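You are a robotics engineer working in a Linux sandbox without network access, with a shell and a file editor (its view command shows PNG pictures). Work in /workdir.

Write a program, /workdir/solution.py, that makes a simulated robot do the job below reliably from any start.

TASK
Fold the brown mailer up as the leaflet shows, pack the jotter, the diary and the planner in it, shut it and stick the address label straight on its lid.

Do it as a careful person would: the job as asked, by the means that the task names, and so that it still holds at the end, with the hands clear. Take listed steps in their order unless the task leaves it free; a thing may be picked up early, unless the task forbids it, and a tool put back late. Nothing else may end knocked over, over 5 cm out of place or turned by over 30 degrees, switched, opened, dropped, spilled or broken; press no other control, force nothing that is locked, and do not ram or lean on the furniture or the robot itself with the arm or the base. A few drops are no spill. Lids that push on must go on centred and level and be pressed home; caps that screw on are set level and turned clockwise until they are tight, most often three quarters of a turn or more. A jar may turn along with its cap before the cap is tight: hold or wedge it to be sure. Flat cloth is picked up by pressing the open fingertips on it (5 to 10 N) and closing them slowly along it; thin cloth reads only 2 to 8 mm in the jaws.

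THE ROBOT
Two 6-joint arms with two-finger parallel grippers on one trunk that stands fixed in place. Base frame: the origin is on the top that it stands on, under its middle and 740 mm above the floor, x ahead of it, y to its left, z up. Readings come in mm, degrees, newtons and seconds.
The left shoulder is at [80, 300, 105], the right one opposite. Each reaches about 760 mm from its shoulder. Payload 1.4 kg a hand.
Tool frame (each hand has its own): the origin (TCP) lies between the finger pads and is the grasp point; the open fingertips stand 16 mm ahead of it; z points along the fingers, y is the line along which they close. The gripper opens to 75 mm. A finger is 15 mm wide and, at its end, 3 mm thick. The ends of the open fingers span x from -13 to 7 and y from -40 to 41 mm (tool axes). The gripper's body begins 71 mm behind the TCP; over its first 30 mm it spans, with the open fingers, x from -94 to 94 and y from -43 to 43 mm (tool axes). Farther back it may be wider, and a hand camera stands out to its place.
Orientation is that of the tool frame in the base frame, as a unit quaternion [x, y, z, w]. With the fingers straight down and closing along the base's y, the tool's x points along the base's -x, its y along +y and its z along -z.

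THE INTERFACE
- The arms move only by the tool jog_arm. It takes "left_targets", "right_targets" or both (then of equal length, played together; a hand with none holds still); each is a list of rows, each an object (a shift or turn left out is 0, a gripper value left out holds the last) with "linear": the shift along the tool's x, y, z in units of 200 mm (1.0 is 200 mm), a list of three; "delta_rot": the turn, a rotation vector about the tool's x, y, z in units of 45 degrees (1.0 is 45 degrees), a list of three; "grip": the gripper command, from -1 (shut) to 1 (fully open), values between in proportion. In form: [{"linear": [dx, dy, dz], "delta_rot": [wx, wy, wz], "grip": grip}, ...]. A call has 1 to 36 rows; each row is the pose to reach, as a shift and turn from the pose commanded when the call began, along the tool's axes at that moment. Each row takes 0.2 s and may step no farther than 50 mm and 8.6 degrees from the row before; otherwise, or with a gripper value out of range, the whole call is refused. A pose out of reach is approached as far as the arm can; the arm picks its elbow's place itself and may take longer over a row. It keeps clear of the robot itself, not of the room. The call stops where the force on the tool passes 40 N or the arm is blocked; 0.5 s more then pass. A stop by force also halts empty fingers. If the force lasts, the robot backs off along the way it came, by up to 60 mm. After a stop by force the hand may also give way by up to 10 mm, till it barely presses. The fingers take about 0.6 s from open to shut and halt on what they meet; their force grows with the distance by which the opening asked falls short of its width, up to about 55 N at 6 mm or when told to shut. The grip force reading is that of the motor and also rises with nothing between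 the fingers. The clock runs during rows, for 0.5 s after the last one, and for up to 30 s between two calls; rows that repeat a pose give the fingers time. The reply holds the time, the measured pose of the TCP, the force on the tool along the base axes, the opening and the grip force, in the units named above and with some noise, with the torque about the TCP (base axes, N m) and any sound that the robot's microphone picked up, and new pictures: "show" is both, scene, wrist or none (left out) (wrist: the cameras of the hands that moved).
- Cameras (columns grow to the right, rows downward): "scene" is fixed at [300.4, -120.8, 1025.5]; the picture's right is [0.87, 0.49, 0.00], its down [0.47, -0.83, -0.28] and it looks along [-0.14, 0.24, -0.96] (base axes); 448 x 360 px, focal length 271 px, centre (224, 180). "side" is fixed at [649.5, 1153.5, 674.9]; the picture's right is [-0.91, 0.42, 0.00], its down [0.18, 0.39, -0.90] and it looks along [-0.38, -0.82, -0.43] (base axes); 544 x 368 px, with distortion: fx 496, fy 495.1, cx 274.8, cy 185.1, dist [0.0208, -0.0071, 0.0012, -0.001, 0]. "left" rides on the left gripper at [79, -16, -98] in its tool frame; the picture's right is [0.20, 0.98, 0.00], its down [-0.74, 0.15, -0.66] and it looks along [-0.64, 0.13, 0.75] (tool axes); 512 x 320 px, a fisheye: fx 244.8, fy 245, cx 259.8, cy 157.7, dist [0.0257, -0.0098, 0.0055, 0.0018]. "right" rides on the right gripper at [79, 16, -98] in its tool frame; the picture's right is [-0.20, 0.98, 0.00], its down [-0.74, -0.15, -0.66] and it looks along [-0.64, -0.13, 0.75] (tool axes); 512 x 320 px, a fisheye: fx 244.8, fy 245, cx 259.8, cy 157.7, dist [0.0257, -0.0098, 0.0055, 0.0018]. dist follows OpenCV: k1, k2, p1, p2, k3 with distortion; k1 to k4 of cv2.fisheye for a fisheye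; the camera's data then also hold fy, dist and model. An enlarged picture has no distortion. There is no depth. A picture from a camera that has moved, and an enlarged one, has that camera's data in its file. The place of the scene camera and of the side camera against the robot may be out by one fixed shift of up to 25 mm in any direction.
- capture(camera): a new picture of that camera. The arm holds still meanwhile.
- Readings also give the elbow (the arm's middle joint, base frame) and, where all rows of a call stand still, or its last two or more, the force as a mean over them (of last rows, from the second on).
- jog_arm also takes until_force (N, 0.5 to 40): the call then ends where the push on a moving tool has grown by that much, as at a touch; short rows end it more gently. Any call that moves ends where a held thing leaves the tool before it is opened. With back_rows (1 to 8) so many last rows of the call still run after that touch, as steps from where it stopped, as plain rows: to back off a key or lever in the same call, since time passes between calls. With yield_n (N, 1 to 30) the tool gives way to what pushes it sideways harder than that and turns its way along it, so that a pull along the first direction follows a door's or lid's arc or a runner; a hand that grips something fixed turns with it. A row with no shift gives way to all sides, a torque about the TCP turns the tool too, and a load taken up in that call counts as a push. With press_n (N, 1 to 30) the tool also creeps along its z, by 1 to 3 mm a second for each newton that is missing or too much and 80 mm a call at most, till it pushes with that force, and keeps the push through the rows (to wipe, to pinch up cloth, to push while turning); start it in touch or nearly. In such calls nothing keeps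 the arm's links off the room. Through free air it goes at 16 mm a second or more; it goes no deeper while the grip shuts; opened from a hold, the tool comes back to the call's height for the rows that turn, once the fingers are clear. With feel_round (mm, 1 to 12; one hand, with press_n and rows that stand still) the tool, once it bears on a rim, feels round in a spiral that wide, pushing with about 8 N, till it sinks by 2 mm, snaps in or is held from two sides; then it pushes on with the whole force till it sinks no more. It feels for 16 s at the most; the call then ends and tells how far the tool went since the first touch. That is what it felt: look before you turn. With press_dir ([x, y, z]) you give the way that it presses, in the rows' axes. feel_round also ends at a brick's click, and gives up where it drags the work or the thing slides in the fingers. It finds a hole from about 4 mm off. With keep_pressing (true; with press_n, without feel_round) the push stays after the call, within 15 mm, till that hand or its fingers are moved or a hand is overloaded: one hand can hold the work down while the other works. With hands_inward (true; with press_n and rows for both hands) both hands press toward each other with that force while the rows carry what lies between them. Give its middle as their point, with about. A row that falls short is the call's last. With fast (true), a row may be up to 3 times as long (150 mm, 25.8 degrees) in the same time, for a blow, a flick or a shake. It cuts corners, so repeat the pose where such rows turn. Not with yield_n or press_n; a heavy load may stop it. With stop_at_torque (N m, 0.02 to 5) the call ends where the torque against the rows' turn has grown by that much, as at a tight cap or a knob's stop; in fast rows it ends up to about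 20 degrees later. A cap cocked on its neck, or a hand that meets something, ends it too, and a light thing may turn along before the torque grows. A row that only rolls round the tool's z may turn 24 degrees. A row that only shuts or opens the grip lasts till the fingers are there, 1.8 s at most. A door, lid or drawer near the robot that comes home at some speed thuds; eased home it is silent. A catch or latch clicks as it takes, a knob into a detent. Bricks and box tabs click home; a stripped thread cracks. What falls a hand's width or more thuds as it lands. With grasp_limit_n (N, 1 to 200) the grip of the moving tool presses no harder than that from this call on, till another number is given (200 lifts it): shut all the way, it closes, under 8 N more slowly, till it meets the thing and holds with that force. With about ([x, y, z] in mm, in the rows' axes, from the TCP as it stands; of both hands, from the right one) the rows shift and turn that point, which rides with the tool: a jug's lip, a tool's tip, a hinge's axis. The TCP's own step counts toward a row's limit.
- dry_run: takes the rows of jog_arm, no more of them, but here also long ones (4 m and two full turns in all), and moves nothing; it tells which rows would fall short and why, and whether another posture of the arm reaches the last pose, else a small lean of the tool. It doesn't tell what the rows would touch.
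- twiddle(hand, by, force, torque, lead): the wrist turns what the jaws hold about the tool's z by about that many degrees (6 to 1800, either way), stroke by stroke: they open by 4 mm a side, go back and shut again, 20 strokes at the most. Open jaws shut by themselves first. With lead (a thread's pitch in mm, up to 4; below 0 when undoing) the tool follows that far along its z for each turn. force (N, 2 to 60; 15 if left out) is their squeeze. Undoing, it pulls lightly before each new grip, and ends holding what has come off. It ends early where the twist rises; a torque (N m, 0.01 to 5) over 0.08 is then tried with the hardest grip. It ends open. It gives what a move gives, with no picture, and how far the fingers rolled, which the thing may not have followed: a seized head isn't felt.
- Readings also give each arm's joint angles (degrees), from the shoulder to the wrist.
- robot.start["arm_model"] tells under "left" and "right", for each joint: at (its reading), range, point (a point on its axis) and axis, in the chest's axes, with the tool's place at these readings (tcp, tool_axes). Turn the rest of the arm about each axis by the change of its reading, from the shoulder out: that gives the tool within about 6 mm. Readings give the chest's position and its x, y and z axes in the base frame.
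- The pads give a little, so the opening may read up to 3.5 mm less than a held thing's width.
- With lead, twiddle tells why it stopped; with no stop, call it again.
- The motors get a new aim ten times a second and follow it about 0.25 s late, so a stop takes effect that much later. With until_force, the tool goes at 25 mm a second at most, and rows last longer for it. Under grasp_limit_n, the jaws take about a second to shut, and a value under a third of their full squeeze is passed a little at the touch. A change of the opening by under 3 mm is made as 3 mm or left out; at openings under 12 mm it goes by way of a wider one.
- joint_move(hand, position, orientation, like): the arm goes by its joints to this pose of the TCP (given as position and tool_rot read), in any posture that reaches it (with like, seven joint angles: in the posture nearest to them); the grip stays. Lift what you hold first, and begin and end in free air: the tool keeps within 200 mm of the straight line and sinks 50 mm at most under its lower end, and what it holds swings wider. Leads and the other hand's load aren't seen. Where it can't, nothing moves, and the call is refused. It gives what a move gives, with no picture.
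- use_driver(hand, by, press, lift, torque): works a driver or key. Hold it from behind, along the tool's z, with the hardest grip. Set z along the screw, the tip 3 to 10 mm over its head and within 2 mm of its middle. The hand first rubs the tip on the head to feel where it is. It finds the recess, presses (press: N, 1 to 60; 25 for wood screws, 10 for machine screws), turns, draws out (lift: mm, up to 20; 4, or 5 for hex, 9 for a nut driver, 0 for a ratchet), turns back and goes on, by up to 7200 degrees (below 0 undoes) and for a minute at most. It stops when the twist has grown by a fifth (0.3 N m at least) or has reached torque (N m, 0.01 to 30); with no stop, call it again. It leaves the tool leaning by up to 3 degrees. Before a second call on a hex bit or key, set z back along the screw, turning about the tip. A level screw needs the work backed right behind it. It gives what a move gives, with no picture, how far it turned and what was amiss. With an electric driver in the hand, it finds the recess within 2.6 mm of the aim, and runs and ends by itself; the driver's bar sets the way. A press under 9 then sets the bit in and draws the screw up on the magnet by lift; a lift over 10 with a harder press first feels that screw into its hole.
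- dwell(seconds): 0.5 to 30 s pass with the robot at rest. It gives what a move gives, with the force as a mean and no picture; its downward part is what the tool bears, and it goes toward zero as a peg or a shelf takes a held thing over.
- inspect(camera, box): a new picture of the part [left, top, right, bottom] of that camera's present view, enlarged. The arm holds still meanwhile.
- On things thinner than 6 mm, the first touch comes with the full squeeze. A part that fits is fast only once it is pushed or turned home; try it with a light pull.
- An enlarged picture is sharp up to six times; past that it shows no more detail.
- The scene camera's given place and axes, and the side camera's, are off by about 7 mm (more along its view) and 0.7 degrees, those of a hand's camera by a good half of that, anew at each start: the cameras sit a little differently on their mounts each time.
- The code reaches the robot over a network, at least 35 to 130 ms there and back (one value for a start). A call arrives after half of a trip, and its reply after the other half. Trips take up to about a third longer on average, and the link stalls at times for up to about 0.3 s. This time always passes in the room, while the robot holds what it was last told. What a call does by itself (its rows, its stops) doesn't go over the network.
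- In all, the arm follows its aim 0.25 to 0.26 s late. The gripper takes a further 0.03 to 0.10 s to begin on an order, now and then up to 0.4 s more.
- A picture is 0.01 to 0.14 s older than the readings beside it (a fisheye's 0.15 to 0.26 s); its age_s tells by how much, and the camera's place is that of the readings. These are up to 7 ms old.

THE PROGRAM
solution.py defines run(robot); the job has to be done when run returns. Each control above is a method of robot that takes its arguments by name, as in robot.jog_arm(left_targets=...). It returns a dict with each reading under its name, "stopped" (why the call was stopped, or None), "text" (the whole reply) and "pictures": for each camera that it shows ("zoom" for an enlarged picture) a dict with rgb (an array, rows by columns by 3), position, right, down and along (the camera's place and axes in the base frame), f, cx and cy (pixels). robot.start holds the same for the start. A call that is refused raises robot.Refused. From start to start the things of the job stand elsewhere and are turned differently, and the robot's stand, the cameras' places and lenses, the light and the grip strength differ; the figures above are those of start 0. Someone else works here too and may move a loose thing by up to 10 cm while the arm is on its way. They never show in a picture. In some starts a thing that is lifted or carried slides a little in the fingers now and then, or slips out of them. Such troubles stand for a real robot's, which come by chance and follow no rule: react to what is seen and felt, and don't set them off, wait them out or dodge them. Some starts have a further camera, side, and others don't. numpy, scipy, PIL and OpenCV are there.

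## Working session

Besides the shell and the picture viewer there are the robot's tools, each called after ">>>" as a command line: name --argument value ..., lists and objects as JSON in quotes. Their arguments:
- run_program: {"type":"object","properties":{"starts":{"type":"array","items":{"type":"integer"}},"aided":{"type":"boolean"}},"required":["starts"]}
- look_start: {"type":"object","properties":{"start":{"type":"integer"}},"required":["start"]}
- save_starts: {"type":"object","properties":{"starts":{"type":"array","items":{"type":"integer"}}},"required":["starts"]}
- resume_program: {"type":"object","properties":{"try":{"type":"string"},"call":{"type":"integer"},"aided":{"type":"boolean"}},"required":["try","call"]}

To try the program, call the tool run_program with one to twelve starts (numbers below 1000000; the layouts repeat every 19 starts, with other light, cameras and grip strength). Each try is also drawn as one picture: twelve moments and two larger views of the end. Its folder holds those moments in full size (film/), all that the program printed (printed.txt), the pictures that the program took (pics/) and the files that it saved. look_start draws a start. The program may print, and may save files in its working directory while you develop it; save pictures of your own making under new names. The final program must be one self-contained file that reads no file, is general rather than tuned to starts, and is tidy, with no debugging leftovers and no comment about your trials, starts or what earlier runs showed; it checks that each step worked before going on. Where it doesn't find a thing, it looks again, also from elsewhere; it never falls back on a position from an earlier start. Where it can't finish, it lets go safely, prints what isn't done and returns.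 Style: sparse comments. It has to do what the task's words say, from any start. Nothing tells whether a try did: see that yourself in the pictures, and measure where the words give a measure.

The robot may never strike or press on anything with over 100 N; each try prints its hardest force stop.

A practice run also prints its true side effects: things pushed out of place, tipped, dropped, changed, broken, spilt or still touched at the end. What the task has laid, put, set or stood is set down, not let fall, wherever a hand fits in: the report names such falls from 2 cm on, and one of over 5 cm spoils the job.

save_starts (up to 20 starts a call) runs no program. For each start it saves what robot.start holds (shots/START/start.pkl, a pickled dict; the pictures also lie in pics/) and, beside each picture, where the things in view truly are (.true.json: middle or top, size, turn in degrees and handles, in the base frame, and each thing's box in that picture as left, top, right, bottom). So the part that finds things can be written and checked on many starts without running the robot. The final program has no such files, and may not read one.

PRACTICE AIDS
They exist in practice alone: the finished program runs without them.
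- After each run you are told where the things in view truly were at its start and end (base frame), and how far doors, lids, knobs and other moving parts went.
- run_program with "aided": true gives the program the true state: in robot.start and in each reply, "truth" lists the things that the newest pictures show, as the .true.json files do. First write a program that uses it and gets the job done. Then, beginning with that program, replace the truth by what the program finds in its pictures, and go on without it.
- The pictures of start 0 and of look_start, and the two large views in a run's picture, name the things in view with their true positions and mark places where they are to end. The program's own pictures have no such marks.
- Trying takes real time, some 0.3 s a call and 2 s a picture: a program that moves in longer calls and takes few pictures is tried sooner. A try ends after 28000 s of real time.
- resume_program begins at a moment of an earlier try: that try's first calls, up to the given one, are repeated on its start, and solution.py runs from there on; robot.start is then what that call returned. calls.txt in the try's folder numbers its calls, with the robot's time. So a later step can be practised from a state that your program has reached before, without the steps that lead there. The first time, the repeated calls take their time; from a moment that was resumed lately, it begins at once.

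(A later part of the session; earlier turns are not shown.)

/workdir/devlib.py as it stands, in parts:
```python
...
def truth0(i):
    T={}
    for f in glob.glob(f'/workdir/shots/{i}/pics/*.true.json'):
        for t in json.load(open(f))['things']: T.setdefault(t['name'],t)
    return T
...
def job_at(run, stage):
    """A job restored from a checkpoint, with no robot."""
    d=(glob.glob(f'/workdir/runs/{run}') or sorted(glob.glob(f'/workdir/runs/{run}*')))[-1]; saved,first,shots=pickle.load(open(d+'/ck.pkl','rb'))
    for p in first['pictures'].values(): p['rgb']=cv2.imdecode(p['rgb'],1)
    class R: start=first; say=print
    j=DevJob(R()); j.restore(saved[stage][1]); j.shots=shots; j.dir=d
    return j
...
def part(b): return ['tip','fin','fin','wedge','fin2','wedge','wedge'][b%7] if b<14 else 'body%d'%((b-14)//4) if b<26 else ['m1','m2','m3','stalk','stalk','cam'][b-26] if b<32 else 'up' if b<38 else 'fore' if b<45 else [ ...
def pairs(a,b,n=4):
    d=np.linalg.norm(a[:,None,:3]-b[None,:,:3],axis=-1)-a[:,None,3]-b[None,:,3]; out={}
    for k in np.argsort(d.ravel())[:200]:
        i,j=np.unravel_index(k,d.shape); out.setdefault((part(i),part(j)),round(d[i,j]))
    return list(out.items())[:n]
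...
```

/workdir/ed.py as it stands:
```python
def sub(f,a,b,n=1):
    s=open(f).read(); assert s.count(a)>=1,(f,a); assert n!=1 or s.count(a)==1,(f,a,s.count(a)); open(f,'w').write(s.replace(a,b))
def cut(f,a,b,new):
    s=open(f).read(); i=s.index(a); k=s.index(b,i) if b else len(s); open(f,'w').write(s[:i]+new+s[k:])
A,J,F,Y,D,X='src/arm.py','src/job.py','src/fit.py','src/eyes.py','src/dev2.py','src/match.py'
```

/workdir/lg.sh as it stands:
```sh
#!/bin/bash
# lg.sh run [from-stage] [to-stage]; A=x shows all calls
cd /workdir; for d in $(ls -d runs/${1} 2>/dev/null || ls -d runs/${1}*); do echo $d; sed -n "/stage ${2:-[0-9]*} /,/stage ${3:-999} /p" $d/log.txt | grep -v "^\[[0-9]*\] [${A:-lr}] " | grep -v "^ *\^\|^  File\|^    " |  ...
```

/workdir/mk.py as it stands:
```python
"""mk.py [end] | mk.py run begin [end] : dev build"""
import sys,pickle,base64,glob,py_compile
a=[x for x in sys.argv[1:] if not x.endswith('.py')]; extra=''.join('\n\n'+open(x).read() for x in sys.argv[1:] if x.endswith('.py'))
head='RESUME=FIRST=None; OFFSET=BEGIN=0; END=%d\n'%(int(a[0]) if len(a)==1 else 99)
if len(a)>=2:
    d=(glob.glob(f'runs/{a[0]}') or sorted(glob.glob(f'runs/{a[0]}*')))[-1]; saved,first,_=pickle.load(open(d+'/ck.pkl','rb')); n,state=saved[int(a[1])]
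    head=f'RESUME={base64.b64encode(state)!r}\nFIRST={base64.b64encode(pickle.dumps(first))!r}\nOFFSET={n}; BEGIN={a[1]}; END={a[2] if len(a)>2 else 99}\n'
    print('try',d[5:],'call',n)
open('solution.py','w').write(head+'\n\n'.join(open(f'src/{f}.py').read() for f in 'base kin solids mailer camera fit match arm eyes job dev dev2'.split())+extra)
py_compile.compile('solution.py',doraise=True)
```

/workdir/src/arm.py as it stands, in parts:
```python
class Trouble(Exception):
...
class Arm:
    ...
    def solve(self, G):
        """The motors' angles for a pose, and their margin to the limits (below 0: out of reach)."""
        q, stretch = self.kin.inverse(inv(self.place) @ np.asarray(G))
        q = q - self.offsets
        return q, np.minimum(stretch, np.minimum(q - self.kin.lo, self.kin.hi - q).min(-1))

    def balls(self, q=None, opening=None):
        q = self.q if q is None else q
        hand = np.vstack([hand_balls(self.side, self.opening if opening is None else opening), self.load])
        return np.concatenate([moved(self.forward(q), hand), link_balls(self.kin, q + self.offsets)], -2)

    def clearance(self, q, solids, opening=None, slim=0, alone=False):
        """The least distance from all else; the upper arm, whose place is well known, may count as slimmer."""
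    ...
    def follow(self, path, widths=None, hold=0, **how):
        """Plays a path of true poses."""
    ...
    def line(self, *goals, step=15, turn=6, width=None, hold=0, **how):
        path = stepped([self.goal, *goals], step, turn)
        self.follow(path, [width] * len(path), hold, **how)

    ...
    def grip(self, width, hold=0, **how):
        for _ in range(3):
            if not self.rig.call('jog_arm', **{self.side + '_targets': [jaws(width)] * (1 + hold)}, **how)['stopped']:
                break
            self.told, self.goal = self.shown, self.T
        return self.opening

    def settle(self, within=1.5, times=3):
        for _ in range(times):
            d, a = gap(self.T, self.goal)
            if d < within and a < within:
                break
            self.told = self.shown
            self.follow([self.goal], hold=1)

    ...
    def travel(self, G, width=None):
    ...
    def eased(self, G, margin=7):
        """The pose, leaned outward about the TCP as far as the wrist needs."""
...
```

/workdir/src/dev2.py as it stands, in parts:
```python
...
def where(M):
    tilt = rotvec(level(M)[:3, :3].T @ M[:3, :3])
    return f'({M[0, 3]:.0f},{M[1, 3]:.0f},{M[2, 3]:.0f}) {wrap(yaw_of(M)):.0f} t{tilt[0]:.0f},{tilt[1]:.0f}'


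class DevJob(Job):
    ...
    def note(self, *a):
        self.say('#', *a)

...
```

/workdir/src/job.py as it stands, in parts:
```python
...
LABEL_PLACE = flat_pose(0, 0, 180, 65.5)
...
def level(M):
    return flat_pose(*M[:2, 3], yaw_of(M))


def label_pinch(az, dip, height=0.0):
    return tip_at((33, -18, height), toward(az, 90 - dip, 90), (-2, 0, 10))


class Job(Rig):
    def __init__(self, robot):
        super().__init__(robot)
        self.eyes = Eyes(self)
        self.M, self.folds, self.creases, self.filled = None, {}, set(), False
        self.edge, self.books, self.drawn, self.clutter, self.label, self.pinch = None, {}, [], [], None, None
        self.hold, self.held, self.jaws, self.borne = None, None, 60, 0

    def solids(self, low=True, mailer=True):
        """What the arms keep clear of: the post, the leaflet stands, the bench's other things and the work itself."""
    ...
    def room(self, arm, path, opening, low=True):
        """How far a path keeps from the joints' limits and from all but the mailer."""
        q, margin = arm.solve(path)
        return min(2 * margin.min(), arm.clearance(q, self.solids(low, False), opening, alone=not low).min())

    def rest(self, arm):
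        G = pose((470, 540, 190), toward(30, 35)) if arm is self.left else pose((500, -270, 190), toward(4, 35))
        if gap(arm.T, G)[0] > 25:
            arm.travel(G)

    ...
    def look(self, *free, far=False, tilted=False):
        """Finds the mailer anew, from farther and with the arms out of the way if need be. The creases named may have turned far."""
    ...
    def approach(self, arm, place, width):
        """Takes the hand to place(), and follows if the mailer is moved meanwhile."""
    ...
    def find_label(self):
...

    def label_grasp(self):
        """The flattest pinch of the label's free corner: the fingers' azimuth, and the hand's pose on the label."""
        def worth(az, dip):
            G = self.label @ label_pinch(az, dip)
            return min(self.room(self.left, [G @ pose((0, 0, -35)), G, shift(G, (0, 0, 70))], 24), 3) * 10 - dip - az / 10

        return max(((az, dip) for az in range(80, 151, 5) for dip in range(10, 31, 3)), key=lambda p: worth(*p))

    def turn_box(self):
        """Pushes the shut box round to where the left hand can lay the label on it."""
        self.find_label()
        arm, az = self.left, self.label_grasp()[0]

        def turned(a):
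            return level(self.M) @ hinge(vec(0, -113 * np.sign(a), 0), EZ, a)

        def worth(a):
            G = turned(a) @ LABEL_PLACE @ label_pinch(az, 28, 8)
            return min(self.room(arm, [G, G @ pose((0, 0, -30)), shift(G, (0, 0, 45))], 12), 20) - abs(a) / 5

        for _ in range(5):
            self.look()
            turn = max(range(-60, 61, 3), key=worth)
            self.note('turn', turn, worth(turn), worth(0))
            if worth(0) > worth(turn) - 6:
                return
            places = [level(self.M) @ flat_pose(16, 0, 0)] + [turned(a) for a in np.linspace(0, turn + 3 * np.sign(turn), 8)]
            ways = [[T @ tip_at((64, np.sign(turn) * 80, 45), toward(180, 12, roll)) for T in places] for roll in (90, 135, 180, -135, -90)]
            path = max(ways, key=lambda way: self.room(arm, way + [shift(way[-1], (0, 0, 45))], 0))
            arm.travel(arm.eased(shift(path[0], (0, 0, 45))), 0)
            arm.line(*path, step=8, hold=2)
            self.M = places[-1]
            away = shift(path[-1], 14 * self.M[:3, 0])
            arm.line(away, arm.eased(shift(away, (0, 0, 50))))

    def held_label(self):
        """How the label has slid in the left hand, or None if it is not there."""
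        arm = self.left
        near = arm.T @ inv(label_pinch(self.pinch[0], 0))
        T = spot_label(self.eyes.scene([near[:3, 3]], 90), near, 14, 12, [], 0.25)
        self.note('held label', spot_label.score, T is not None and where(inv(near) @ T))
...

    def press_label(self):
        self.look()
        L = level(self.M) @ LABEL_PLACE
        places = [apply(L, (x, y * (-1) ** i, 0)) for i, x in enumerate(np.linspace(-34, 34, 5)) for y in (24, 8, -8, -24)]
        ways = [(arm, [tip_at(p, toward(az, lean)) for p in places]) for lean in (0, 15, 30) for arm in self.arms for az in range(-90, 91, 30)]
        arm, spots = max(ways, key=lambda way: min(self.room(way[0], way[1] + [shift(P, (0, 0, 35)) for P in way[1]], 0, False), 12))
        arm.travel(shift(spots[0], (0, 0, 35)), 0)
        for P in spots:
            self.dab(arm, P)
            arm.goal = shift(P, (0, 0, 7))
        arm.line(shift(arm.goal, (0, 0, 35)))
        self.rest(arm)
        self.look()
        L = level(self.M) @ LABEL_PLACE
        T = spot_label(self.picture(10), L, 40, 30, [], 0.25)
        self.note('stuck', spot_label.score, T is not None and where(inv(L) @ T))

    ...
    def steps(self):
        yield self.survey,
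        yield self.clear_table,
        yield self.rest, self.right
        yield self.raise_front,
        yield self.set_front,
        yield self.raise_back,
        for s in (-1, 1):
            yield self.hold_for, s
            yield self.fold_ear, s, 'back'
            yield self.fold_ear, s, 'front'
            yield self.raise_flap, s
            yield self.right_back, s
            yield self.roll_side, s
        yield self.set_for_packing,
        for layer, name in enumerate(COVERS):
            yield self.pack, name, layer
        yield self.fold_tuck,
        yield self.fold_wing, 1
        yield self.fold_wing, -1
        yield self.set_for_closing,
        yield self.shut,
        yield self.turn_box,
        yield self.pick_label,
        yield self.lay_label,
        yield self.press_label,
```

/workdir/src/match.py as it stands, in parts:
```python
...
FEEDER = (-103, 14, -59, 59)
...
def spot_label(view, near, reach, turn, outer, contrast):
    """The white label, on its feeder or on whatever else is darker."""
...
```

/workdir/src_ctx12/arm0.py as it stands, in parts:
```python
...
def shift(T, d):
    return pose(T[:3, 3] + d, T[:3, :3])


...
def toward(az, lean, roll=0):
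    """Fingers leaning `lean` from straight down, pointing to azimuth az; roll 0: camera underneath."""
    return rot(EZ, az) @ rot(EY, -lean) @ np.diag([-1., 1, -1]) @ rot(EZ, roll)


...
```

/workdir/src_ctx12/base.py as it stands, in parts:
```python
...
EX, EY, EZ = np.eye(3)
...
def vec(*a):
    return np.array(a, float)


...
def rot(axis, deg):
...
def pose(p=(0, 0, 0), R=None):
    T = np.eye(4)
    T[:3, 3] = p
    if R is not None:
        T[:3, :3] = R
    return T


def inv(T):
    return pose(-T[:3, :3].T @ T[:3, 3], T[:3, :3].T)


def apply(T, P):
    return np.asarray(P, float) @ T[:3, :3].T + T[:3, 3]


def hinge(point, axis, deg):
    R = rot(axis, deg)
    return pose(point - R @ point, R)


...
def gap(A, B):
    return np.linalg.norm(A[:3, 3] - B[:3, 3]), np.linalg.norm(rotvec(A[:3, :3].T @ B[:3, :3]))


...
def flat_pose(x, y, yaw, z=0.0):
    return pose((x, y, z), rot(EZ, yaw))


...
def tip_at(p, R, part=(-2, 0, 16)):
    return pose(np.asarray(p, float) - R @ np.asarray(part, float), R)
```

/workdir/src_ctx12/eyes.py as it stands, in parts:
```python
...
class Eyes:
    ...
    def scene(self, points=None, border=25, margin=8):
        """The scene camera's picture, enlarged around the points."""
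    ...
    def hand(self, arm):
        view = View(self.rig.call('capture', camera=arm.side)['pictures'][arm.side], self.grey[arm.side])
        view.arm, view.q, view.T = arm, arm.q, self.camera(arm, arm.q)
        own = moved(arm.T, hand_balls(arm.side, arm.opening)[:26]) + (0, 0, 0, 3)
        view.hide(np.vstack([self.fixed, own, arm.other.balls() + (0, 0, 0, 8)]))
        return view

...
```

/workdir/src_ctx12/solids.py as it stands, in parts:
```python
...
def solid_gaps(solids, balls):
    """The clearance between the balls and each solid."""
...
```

View /workdir/v/a.png

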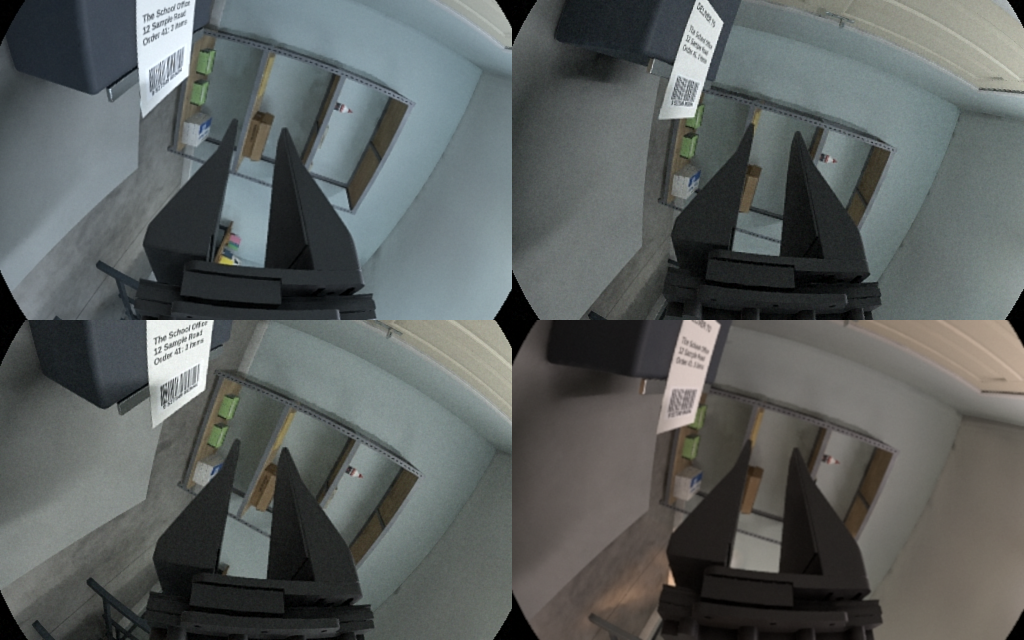

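```bash
cd /workdir && A=x N=45 W=200 ./lg.sh 080_start26 29 | head -50; A=x N=30 W=200 ./lg.sh 080_start29 7 8
```

```text
runs/080_start26
[499] stage 29 lay_label 21:14:43
[500] look (270,140,0) 34 f=89 b=91 l=91 w+=103 | m4 err (-0,-0,-0) -0 
[501] l 1367.3 [257, 178, 134] e [31, 35, 19] 19 F [-1, -2, 1] o 0.1 
[502] l 1369.3 [227, 144, 116] e [1, 1, 1] 0 F [0, -1, 0] o 0.1 
[503] in place 21.91 21.95 0.1
[504] l 1370.4 [226, 143, 115] e [0, 0, -1] 0 F [0, 0, 0] o 0.1 
[505] held label 0.74 (-1,-3,0) 1
[506] l 1371.3 [227, 142, 109] e [0, 0, 0] 0 F [-2, -1, 2] o 0.1 
[507] l 1373.4 [228, 140, 81] e [1, -2, 2] 1 F [-3, -2, 4] o 0.1 
[508] r 1374.6 [500, -271, 189] e [0, -1, -1] 1 F [-3, 0, -2] o 0.0 
[509] r 1379.2 [294, 108, 113] e [1, 0, 0] 0 F [-2, -1, 0] o 0.0 
[510] r 1381.2 [289, 127, 82] e [0, 0, 2] 0 F [5, 5, 6] o 0.0 
[511] r 1382.9 [287, 128, 81] e [-1, 0, 2] 0 F [2, 0, 6] o 0.0 
[512] l 1384.3 [229, 140, 84] e [1, -2, 2] 1 F [0, -2, -1] o 12.1 
[513] ! 1386.8 [206, 152, 85] e [5, -4, 2] 1 F [2, 0, 0] o 12.1 {'left a': "row 10 (row 10: MEET the robot's body; short by 5.0 mm and 0.0 degrees)"}
[513] TROUBLE the left arm: row 10 (row 10: MEET the robot's body; short by 5.0 mm and 0.0 degrees)
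[514] l 1387.8 [208, 150, 91] e [2, -2, 6] 2 F [1, -2, 5] o 31.6 
[515] ! 1388.5 [208, 150, 91] e [34, -18, -12] 2 F [-1, -2, 5] o 31.6 {'left a': "row 1 (row 1: MEET the robot's body; short by 14.0 mm and 1.0 degrees)"}
[516] l 1400.0 [434, 341, 241] e [-36, -199, 51] 43 F [-3, 0, -3] o 32.1 
[517] l 1403.8 [476, 534, 185] e [6, -6, -5] 3 F [0, -1, 0] o 32.1 
[518] l 1404.7 [470, 540, 189] e [0, 0, -1] 0 F [-5, -3, -4] o 32.1 
[519] r 1405.7 [280, 132, 84] e [-8, 5, 4] 2 F [0, -1, 10] o 19.6 
[520] r 1406.8 [293, 112, 107] e [-1, 4, -7] 1 F [4, 4, 0] o 20.0 
[521] r 1411.4 [500, -272, 193] e [0, -2, 3] 0 F [-2, 1, -3] o 20.0 
[522] r 1412.4 [499, -270, 190] e [-1, 0, 0] 0 F [3, 0, 2] o 20.0 
[523] look (271,141,1) 34 | m9 err (-0,0,-1) -0 
[524] look (271,141,1) 34 | m4 err (-0,0,-1) -0 
[525] l 1420.6 [268, 149, 140] e [42, 6, 25] 19 F [1, 1, -2] o 32.1 
[526] l 1423.5 [228, 143, 117] e [1, 0, 2] 1 F [0, -1, 1] o 32.1 
[527] in place 22.88 23.02 0.2
[528] l 1424.7 [226, 143, 113] e [0, 0, -2] 0 F [2, 1, -1] o 32.1 
[529] l 1425.6 [227, 143, 116] e [0, 0, 1] 0 F [0, 0, -1] o 32.1 
[530] held label 0.62 (-4,7,0) 3
[531] l 1426.5 [228, 143, 111] e [0, 2, 1] 0 F [-1, 1, 1] o 32.1 
[532] l 1427.5 [229, 142, 109] e [0, 0, 0] 0 F [0, 0, 1] o 32.1 
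[533] l 1429.7 [231, 137, 90] e [3, -4, 11] 3 F [2, -1, 6] o 31.5 
[534] r 1430.7 [499, -270, 191] e [-1, 0, 1] 0 F [-2, 0, -2] o 0.0 
[535] r 1435.3 [294, 109, 113] e [1, 0, 0] 0 F [-4, -5, -2] o 0.0 
[536] r 1437.3 [288, 129, 81] e [-1, 1, 2] 0 F [5, 4, 7] o 0.0 
[537] r 1439.0 [288, 129, 81] e [-1, 1, 1] 0 F [3, 0, 9] o 0.0 
[538] l 1440.4 [229, 140, 84] e [1, -2, 2] 1 F [0, -1, 0] o 11.6 
[539] ! 1443.2 [208, 151, 84] e [6, -5, 2] 1 F [1, 0, 0] o 11.6 {'left a': "row 11 (row 11: MEET the robot's body; short by 6.0 mm and 0.0 degrees)"}
[539] TROUBLE the left arm: row 11 (row 11: MEET the robot's body; short by 6.0 mm and 0.0 degrees)
[540] l 1444.2 [209, 149, 91] e [2, -2, 7] 2 F [1, -1, 3] o 31.2 
[541] ! 1445.0 [209, 149, 91] e [34, -18, -12] 2 F [2, -2, 4] o 31.1 {'left a': "row 1 (row 1: MEET the robot's body; short by 14.0 mm and 1.0 degrees)"}
runs/080_start29
[167] stage 7 fold_ear[-1, 'back'] 21:02:08
[168] look (274,144,0) 6 f=86 fe-=-10 b=85 l=-3 | m5 err (0,-0,-0) -1 b=13 l=-18
[169] r 455.1 [499, -268, 192] e [-1, 2, 2] 0 F [-2, 0, 0] o 0.0 
[170] r 463.7 [207, -49, 77] e [5, 0, 0] 1 F [2, 1, 0] o 0.0 
[171] r 464.7 [202, -49, 76] e [0, 0, -2] 0 F [3, 0, 1] o 0.0 
[172] r 466.2 [194, -7, 55] e [-11, -1, 3] 3 F [-3, -11, 8] o 0.0 
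[173] r 470.8 [203, 28, 58] e [-26, -45, 6] 16 F [-2, -14, 7] o 0.0 
[175] r 495.0 [260, 2, 45] e [-2, 1, 1] 1 F [2, 0, 0] o 0.0 
[176] r 496.6 [274, -57, 81] e [0, -1, -2] 0 F [0, 0, -2] o 0.0 
[176] stage 8 fold_ear[-1, 'front'] 21:02:52
```

```bash
cd /workdir && cat src/solids.py && cat > t_x.py <<'E'
from devlib import *
for s in (26,27,37,22,20):
    j=job_at(f'080_start{s}',28); arm=j.left
    az,dip=j.label_grasp()
    L=level(j.M)@LABEL_PLACE; ahead=L[:3,:3]@rot(EZ,az)@EX
    G=shift(L@label_pinch(az,28,9),2*ahead)
    out=[]
    for d in (0,10,20,25,30):
        P=shift(G,(0,0,3)-d*ahead); q,m=arm.solve(P)
        out.append((d,round(float(m)),round(float(arm.clearance(q,j.solids(True,False),12)),1)))
    b=arm.balls(q,12)
    print(s,where(j.M),az,dip,out,np.round(q), [(part(i),round(float(v))) for i,v in enumerate(solid_gaps(j.feet,b[:,None,:]).ravel()) if v<25 and i<32])
    print(pairs(b[:32],b[32:38]), arm.kin.foot)
E
python3 t_x.py
```

```text
def hand_balls(side, opening):
    """The hand as balls (x, y, z, radius) in tool axes."""
    finger = np.array([(-2, 2, 10, 7), (-6, 3, -3, 10), (-8, 5, -20, 13), (-28, 6, -24, 12), (-10, 10, -42, 16),
                       (-38, 10, -44, 16), (-66, 11, -52, 14)], float) + (0, opening / 2, 0, 0)
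    half, s = max(31, opening / 2 + 17), -1 if side == 'left' else 1
    body = [(x, y, -72, 18) for x in (-78, -44, -10) for y in np.linspace(-half, half, 4)]
    rest = [(-44, 0, -100, 33), (-44, 0, -135, 34), (-44, 0, -166, 36),
            (15, 5 * s, -116, 10), (50, 11 * s, -112, 10), (86, 17 * s, -105, 19)]
    return np.vstack([finger, finger * (1, -1, 1, 1), body, rest])


def moved(T, balls):
    centres = balls[:, :3] @ np.swapaxes(T[..., :3, :3], -1, -2) + T[..., None, :3, 3]
    return np.concatenate([centres, np.broadcast_to(balls[:, 3:], centres.shape[:-1] + (1,))], -1)


def link_balls(kin, q):
    """The arm as sixteen balls; the last is the motor that stands out from the wrist."""
    p, t = kin.skeleton(q), np.linspace(0, 1, 8)[:, None]
    across = np.cross(EZ, p[..., :1, :] - kin.foot) / kin.shoulder.real
    centres = [p[..., i, None, :] + u * (p[..., i + 1, None, :] - p[..., i, None, :]) for i, u in ((0, t[2:]), (1, t[1:]), (2, t[3::4]))]
    centres = np.concatenate(centres + [p[..., 3:, :] + 0.65 * np.cross(p[..., 3:, :] - p[..., 2:3, :], across)], -2)
    return np.concatenate([centres, np.full(centres.shape[:-1] + (1,), 40.0)], -1)


def ball_gap(a, b):
    a, b = a[..., :, None, :], b[..., None, :, :]
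    d = np.linalg.norm(a[..., :3] - b[..., :3], axis=-1) - a[..., 3] - b[..., 3]
    return d.min((-1, -2))


def prism(T, outline, low, high):
    """The planes of a convex outline, raised from low to high in the frame T: twelve sides, then two faces."""
    hull = cv2.convexHull(np.array(outline, np.float32))[:, 0].astype(float)
    hull, sides = np.resize(hull, (12, 2)), np.resize(np.roll(hull, -1, 0) - hull, (12, 2))
    flat = sides[:, ::-1] * (1, -1) / np.linalg.norm(sides, axis=1)[:, None]
    normals = np.vstack([np.c_[flat, np.zeros(12)], EZ, -EZ]) @ T[:3, :3].T
    return np.c_[normals, np.r_[(flat * hull).sum(1), high, -low] + normals @ T[:3, 3]]


def block(T, x, y, low, high):
    return prism(T, [(x[0], y[0]), (x[1], y[0]), (x[1], y[1]), (x[0], y[1])], low, high)


def post(p, r, high):
    return prism(pose((*p[:2], 0)), [(r * math.cos(a), r * math.sin(a)) for a in np.arange(8) * math.pi / 4], 0, high)


def solid_gaps(solids, balls):
    """The clearance between the balls and each solid."""
    planes = np.asarray(solids, np.float32).transpose(1, 0, 2)
    points = balls[..., :3].astype(np.float32)
    d = [points @ p[:, :3].T - p[:, 3] for p in planes]
    side, face = np.maximum.reduce(d[:12]), np.maximum(d[12], d[13])
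    depth = np.hypot(np.maximum(side, 0), np.maximum(face, 0)) + np.minimum(np.maximum(side, face), 0)
    return (depth - balls[..., 3:]).min(-2)
26 (271,140,0) 33 t0,0 120 10 [(0, 11, 24.5), (10, 11, 24.7), (20, 12, 15.6), (25, 13, 11.1), (30, 13, 6.6)] [101. -43. 162.  29. 145. -27.] []
[(('cam', 'tip'), 50), (('stalk', 'tip'), 61), (('m3', 'tip'), 72), (('cam', 'fin'), 73)] [ 60. 300.   0.]
27 (270,131,0) 41 t0,0 110 10 [(0, 11, 14.4), (10, 11, 19.1), (20, 11, 25.1), (25, 11, 26.2), (30, 12, 22.6)] [ 97. -42. 163.  19. 143. -43.] []
[(('cam', 'tip'), 62), (('stalk', 'tip'), 73), (('m3', 'tip'), 77), (('cam', 'fin'), 87)] [ 59.9 300.    0. ]
37 (265,136,0) 37 t0,0 120 16 [(0, 14, 18.9), (10, 14, 24.3), (20, 15, 21.9), (25, 15, 19.4), (30, 16, 15.8)] [ 97. -35. 159.  28. 150. -33.] []
[(('cam', 'tip'), 47), (('stalk', 'tip'), 63), (('cam', 'fin'), 75), (('m3', 'tip'), 83)] [ 59.9 300.1   0. ]
22 (228,97,0) 60 t0,0 85 13 [(0, 15, 35.5), (10, 15, 33.5), (20, 15, 33.6), (25, 16, 33.0), (30, 16, 34.1)] [104. -29. 159.  15. 144. -43.] []
[(('cam', 'tip'), 66), (('stalk', 'tip'), 82), (('cam', 'fin'), 93), (('m3', 'tip'), 97)] [ 60. 300.   0.]
20 (228,99,0) 59 t0,0 85 13 [(0, 14, 39.5), (10, 15, 34.8), (20, 15, 27.2), (25, 15, 22.3), (30, 16, 17.4)] [106. -31. 159.  18. 142. -31.] []
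[(('cam', 'tip'), 64), (('stalk', 'tip'), 80), (('cam', 'fin'), 90), (('m3', 'tip'), 93)] [ 60.1 300.    0. ]
```

```bash
cd /workdir && cat src/kin.py | head -70; cat > t_x.py <<'E'
from devlib import *
j=job_at('080_start26',27); arm=j.left
print(where(j.M), arm.kin.lo, arm.kin.hi)
for az in (80,90,100,110,120,130,140,150):
  out=[]
  for a in range(-30,61,6):
    M=level(j.M) @ hinge(vec(0, -113 * np.sign(a), 0), EZ, a)
    L=M@LABEL_PLACE; ahead=L[:3,:3]@rot(EZ,az)@EX
    G=shift(L@label_pinch(az,28,9),2*ahead)
    path=[G,shift(G,(0,0,3)-28*ahead),shift(G,(0,0,40))]
    q,m=arm.solve(path)
    out.append('%3d/%3d'%(m.min(),arm.clearance(q,j.solids(True,False),12).min()))
  print(az,' '.join(out))
E
python3 t_x.py
```

```text
def spin(axis, radians):
    i, j = (axis + 1) % 3, (axis + 2) % 3
    R = np.zeros(np.shape(radians) + (3, 3))
    R[..., axis, axis] = 1
    R[..., i, i] = R[..., j, j] = np.cos(radians)
    R[..., j, i], R[..., i, j] = np.sin(radians), -np.sin(radians)
    return R


class Kinematics:
    """One arm: a turn, three pitch joints, a side swing and a roll. Poses and angles may be stacked."""

    def __init__(self, model, chest):
        at = np.array(model['at'])[JOINTS]
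        self.lo, self.hi = np.array(model['range'])[JOINTS].T
        self.square = vec(0, 0, 90, 90, 90, 0)
        T, points, axes = np.eye(4), [], []
        for j, change in zip(JOINTS, self.square - at):
            point, axis = model['point'][j] + chest, unit(model['axis'][j])
            points.append(apply(T, point))
            axes.append(T[:3, :3] @ axis)
            T = T @ hinge(point, axis, change)
        tcp = apply(T, model['tcp'] + chest)
        self.foot = vec(*points[0][:2], 0)
        self.sign = np.sign([axes[0][2], axes[4][0], axes[5][2]])
        wrist = vec(points[5][0], points[5][1], points[4][2])
        corners = [complex(p[0] - self.foot[0], p[2]) for p in (*points[1:4], wrist)]
        self.shoulder, self.links = corners[0], np.diff(corners)
        self.wrist = DOWN @ (wrist - tcp)

    def skeleton(self, q):
        """Shoulder, elbow, pitch joint and wrist."""
        d = np.radians(np.asarray(q, float) - self.square)
        steps = self.links * np.exp(-1j * np.cumsum(d[..., 1:4], -1))
        c = self.shoulder + np.cumsum(np.concatenate([0 * steps[..., :1], steps], -1), -1)
        az = self.sign[0] * d[..., :1]
        return self.foot + np.stack([c.real * np.cos(az), c.real * np.sin(az), c.imag], -1)

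    def forward(self, q):
        d = np.radians(np.asarray(q, float) - self.square)
        R = (spin(2, self.sign[0] * d[..., 0]) @ spin(1, d[..., 1:4].sum(-1)) @ spin(0, self.sign[1] * d[..., 4])
             @ spin(2, self.sign[2] * d[..., 5]) @ DOWN)
        T = np.zeros(d.shape[:-1] + (4, 4))
        T[..., :3, :3], T[..., :3, 3], T[..., 3, 3] = R, self.skeleton(q)[..., 3, :] - R @ self.wrist, 1
        return T

    def inverse(self, T):
        """Joint angles, and what is left of the arm's stretch."""
        T = np.asarray(T)
        w = T[..., :3, 3] + T[..., :3, :3] @ self.wrist - self.foot
        az = np.arctan2(w[..., 1], w[..., 0])
        R = T[..., :3, :3] @ DOWN
        c, s = np.cos(az)[..., None], np.sin(az)[..., None]
        x, y, z = c * R[..., 0, :] + s * R[..., 1, :], c * R[..., 1, :] - s * R[..., 0, :], R[..., 2, :]
        pitch, swing, roll = np.arctan2(x[..., 2], z[..., 2]), -np.arcsin(np.clip(y[..., 2], -1, 1)), np.arctan2(y[..., 0], y[..., 1])
        span = np.hypot(w[..., 0], w[..., 1]) + 1j * w[..., 2] - self.links[2] * np.exp(-1j * pitch) - self.shoulder
        a, b, reach = *np.abs(self.links[:2]), np.abs(span)
        upper = np.angle(span) + np.arccos(np.clip((a * a + reach ** 2 - b * b) / (2 * a * reach), -1, 1))
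        fore = np.angle(span - a * np.exp(1j * upper))
        first, second = np.angle(self.links[0]) - upper, np.angle(self.links[1]) - fore
        d = np.stack([self.sign[0] * az, first, second - first, pitch - second, self.sign[1] * swing, self.sign[2] * roll], -1)
        return self.square + np.degrees(d), (a + b - 6 - reach) / 2
(288,150,0) 24 t0,0 [-148.  -88.    2.  -88.    2. -118.] [173. 118. 175.  88. 178. 118.]
80 -20/  5 -31/  6 -46/  8 -64/ 11 -52/ 15 -52/ 12 -19/-37  -4/-70  -4/-22   2/ -1   5/ 18  10/ 28  17/ 21  25/-11  30/-41  29/-54
90 -33/ -8 -51/ -4 -49/  1 -58/ -1 -40/-23 -16/-42  -5/-75  -5/-25   2/ -2   6/ 13  11/ 18  18/ 14  26/-11  29/-41  29/-54  29/-65
100 -55/-13 -40/-14 -63/-45 -27/-59   0/-85  -4/-77  -5/-24   2/ -2   6/ 15  11/ 10  18/  4  27/-10  29/-40  29/-56  28/-62  19/-49
110 -31/-46 -63/-80 -10/-94 -13/-80 -10/-49  -3/-17   2/ -1   6/ 15  12/  4  19/ -2  28/-12  29/-41  29/-60  23/-58  14/-49   5/-40
120 -45/-81 -19/-84 -16/-73  -6/-30   2/-10   3/  0   6/ 17  12/  1  20/ -8  28/-11  29/-42  27/-63  19/-55  10/-46   1/-37  -6/-25
130 -11/-54  -2/-21   3/-14   3/ -3   5/  8   7/ 19  12/  0  20/-11  29/ -8  29/-38  24/-56  15/-47   7/-41   0/-32  -8/-20 -16/ -7
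140   5/-19   5/ -6   6/  3   7/  4  10/  3  13/  0  20/-12  29/ -6  29/-33  21/-46  13/-38   4/-33  -3/-24 -10/-13 -17/ -2 -25/ -7
150   8/-11   9/-11  11/-11  14/-15  17/-15  21/-10  29/ -6  29/-22  20/-33  11/-27   2/-22  -4/-14 -11/ -4 -18/ -2 -25/ -7 -34/  0
```

```bash
cd /workdir && cat > t_x.py <<'E'
from devlib import *
j=job_at('080_start26',27); arm=j.left
for s in list(range(19))+list(range(100,119)):
    try: t=truth0(s)['address label']
    except Exception as e: continue
    j.label=flat_pose(*t['centre'][:2],t['yaw']-90,75)
    if j.label[0,0]<0: j.label=j.label@flat_pose(0,0,180)
    out=[]
    for az in (70,80,90,100,110,120):
        d=next((dip for dip in range(10,62,3) if j.room(arm,[(G:=j.label@label_pinch(az,dip))@pose((0,0,-35)),G,shift(G,(0,0,70))],24/math.cos(math.radians(dip)))>3),None)
        out.append(d)
    if s<19: print(s,where(j.label),out)
E
python3 t_x.py
```

```text
0 (49,506,75) 1 t0,0 [None, 46, 43, 43, 52, 55]
1 (217,475,75) 17 t0,0 [None, 43, 19, 31, 46, 61]
2 (236,465,75) 10 t0,0 [None, 43, 16, 28, 43, 58]
3 (224,481,75) 17 t0,0 [None, 43, 16, 31, 46, 61]
4 (235,454,75) -7 t0,0 [None, 43, 10, 13, 25, 40]
5 (176,510,75) 21 t0,0 [None, 43, 10, 19, 34, 49]
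6 (332,460,75) -5 t0,0 [None, 43, 10, 16, 37, None]
7 (135,531,75) -6 t0,0 [None, 43, 22, 37, 40, 10]
8 (156,511,75) 1 t0,0 [None, 43, 40, 40, 10, 19]
9 (253,509,75) -5 t0,0 [None, 43, 10, 10, 13, 25]
10 (281,514,75) 0 t0,0 [None, 43, 10, 10, 19, 40]
11 (305,462,75) -11 t0,0 [None, 43, 10, 10, 22, 40]
12 (141,469,75) -30 t0,0 [None, 61, 58, 52, 58, None]
13 (215,479,75) 15 t0,0 [None, 43, 16, 28, 43, 58]
14 (192,459,75) 28 t0,0 [None, 43, 34, 46, 61, None]
15 (121,635,75) 11 t0,0 [None, 43, 10, 10, 10, 10]
16 (317,451,75) -12 t0,0 [None, 43, 10, 10, 25, 46]
17 (240,514,75) 0 t0,0 [None, 43, 10, 10, 16, 31]
18 (65,536,75) 14 t0,0 [None, 43, 31, 40, 40, 19]
```

```bash
cd /workdir && cat > e1.py <<'E'
from ed import *
cut(J,"    def label_grasp(self):","    def press_label(self):",'''    def label_grasp(self):
        """A pinch of the label's free corner, flat and square if that may be: the fingers' azimuth and dip, and their opening."""
        def worth(az, dip, width):
            G = self.label @ label_pinch(az, dip)
            return min(self.room(self.left, [G @ pose((0, 0, -35)), G, shift(G, (0, 0, 70))], width), 3) * 10 - dip - 2 * abs(az - 87)

        return max(((az, dip, 24 + dip ** 2 / 170) for az in range(80, 131, 5) for dip in range(10, 62, 3)), key=lambda p: worth(*p))

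    def turn_box(self):
        """Pushes the shut box round to where the left hand can lay the label on it."""
        self.find_label()
        arm, az = self.left, self.label_grasp()[0]

        def turned(a):
            return level(self.M) @ hinge(vec(0, -113 * np.sign(a), 0), EZ, a)

        def worth(a):
            return min(self.room(arm, laying(turned(a) @ LABEL_PLACE, az), 12), 20) - abs(a) / 5

        for _ in range(5):
            self.look()
            turn = max(range(-60, 61, 3), key=worth)
            self.note('turn', turn, worth(turn), worth(0))
            if worth(0) > worth(turn) - 4:
                return
            places = [level(self.M) @ flat_pose(16, 0, 0)] + [turned(a) for a in np.linspace(0, turn + 3 * np.sign(turn), 8)]
            ways = [[T @ tip_at((64, np.sign(turn) * 80, 45), toward(180, 12, roll)) for T in places] for roll in (90, 135, 180, -135, -90)]
            path = max(ways, key=lambda way: self.room(arm, way + [shift(way[-1], (0, 0, 45))], 0))
            arm.travel(arm.eased(shift(path[0], (0, 0, 45))), 0)
            arm.line(*path, step=8, hold=2)
            self.M = places[-1]
            away = shift(path[-1], 14 * self.M[:3, 0])
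            arm.line(away, arm.eased(shift(away, (0, 0, 50))))

    def pinch_label(self):
        arm, sure = self.left, False
        for _ in range(4):
            was, (self.pinch, dip, width) = self.label, self.label_grasp()
            G = was @ label_pinch(self.pinch, dip)
            self.note('pinch', self.pinch, dip)
            arm.travel(shift(G, (0, 0, 70)), width)
            T = spot_label(self.eyes.hand(arm), was, 30, 12, [FEEDER], 0.4)
            self.note('label close', spot_label.score, T is not None and where(inv(was) @ T))
            if sure or T is not None and gap(was, T)[0] < 21:
                arm.travel(shift(G @ pose((0, 0, -35)), (0, 0, 12)))
                arm.line(G @ pose((0, 0, -30)), G, step=8)
                arm.settle()
                arm.grip(0)
                arm.line(shift(G, (0, 0, 20)), step=3)
                return arm.line(shift(G, 20 * was[:3, 0] + (0, 0, 70)), step=5)
            self.find_label()
            sure = gap(was, self.label)[0] < 6
        raise Trouble('the label is not to be found under the hand')

    def held_label(self):
        """Where the label lies against its proper place in the left hand, or None if it is not seen there."""
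        near = self.left.T @ inv(label_pinch(self.pinch, 0))
        T = spot_label(self.eyes.scene([near[:3, 3]], 90), near, 14, 12, [], 0.3)
        self.note('held label', spot_label.score, T is not None and where(inv(near) @ T))
        if T is not None:
            return inv(near) @ T if np.any(gap(near, T) > vec(9, 3.5)) else np.eye(4)

    def fetch_label(self):
        """Brings the label over the lid."""
        arm = self.left
        for _ in range(3):
            if self.pinch is None:
                self.pinch_label()
            self.look()
            self.approach(arm, lambda: level(self.M) @ LABEL_PLACE @ label_pinch(self.pinch, 28, 45), None)
            arm.settle()
            self.slid = self.held_label()
            if self.slid is not None:
                return
            self.find_label()
            self.pinch = None
        raise Trouble('the label does not come off its feeder')

    def dab(self, arm, P, **how):
        arm.line(arm.goal, shift(P, (0, 0, 7)), shift(P, (0, 0, 1)), step=8)
        arm.follow([arm.goal] * 6, press_n=5, **how)
        arm.told = arm.shown

    def lay_label(self):
        """The right fingertips hold the label down while the left finger slides out from under it."""
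        arm, other, L = self.left, self.right, level(self.M) @ LABEL_PLACE
        above, G, clear = laying(L @ inv(self.slid), self.pinch)
        arm.line(above)
        arm.settle()
        arm.line(G, step=4)
        ways = [tip_at(apply(L, (-12, 12, 0)), toward(a, lean, roll)) for a in range(60, 151, 15) for lean in (15, 30) for roll in (0, 45)]
        P = max(ways, key=lambda P: self.room(other, [P, P @ pose((0, 0, -35))], 0))
        other.travel(P @ pose((0, 0, -40)), 0)
        self.dab(other, P, keep_pressing=True)
        self.pinch = None
        with suppress(Trouble):
            arm.line(shift(G, (0, 0, 3)), width=12, hold=3)
            arm.line(clear, step=3)
        with suppress(Trouble):
            arm.line(shift(arm.goal, (0, 0, 40)))
        other.line(shift(P, (0, 0, 30)))
        self.rest(other)
        self.rest(arm)

''')
sub(J,'''class Job(Rig):''','''def laying(L, az):
    """The hand above the label's place, down on it, and drawn out from under it."""
    G, ahead = L @ label_pinch(az, 28, 9), L[:3, :3] @ rot(EZ, az) @ EX
    return [shift(G, reach * ahead + (0, 0, up)) for reach, up in ((2, 30), (2, 0), (-28, 3))]


class Job(Rig):''')
sub(J,"yield self.pick_label,","yield self.fetch_label,")
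sub(J,"self.label, self.pinch = None, {}, [], [], None, None","self.label, self.pinch, self.slid = None, {}, [], [], None, None, None")
E
python3 e1.py && python3 mk.py 080_start19 27; python3 mk.py 080_start31 27; python3 mk.py 080_start26 27;  python3 mk.py 080_start19 27
```

```text
try 080_start19 call 432
try 080_start31 call 411
try 080_start26 call 474
try 080_start19 call 432
```

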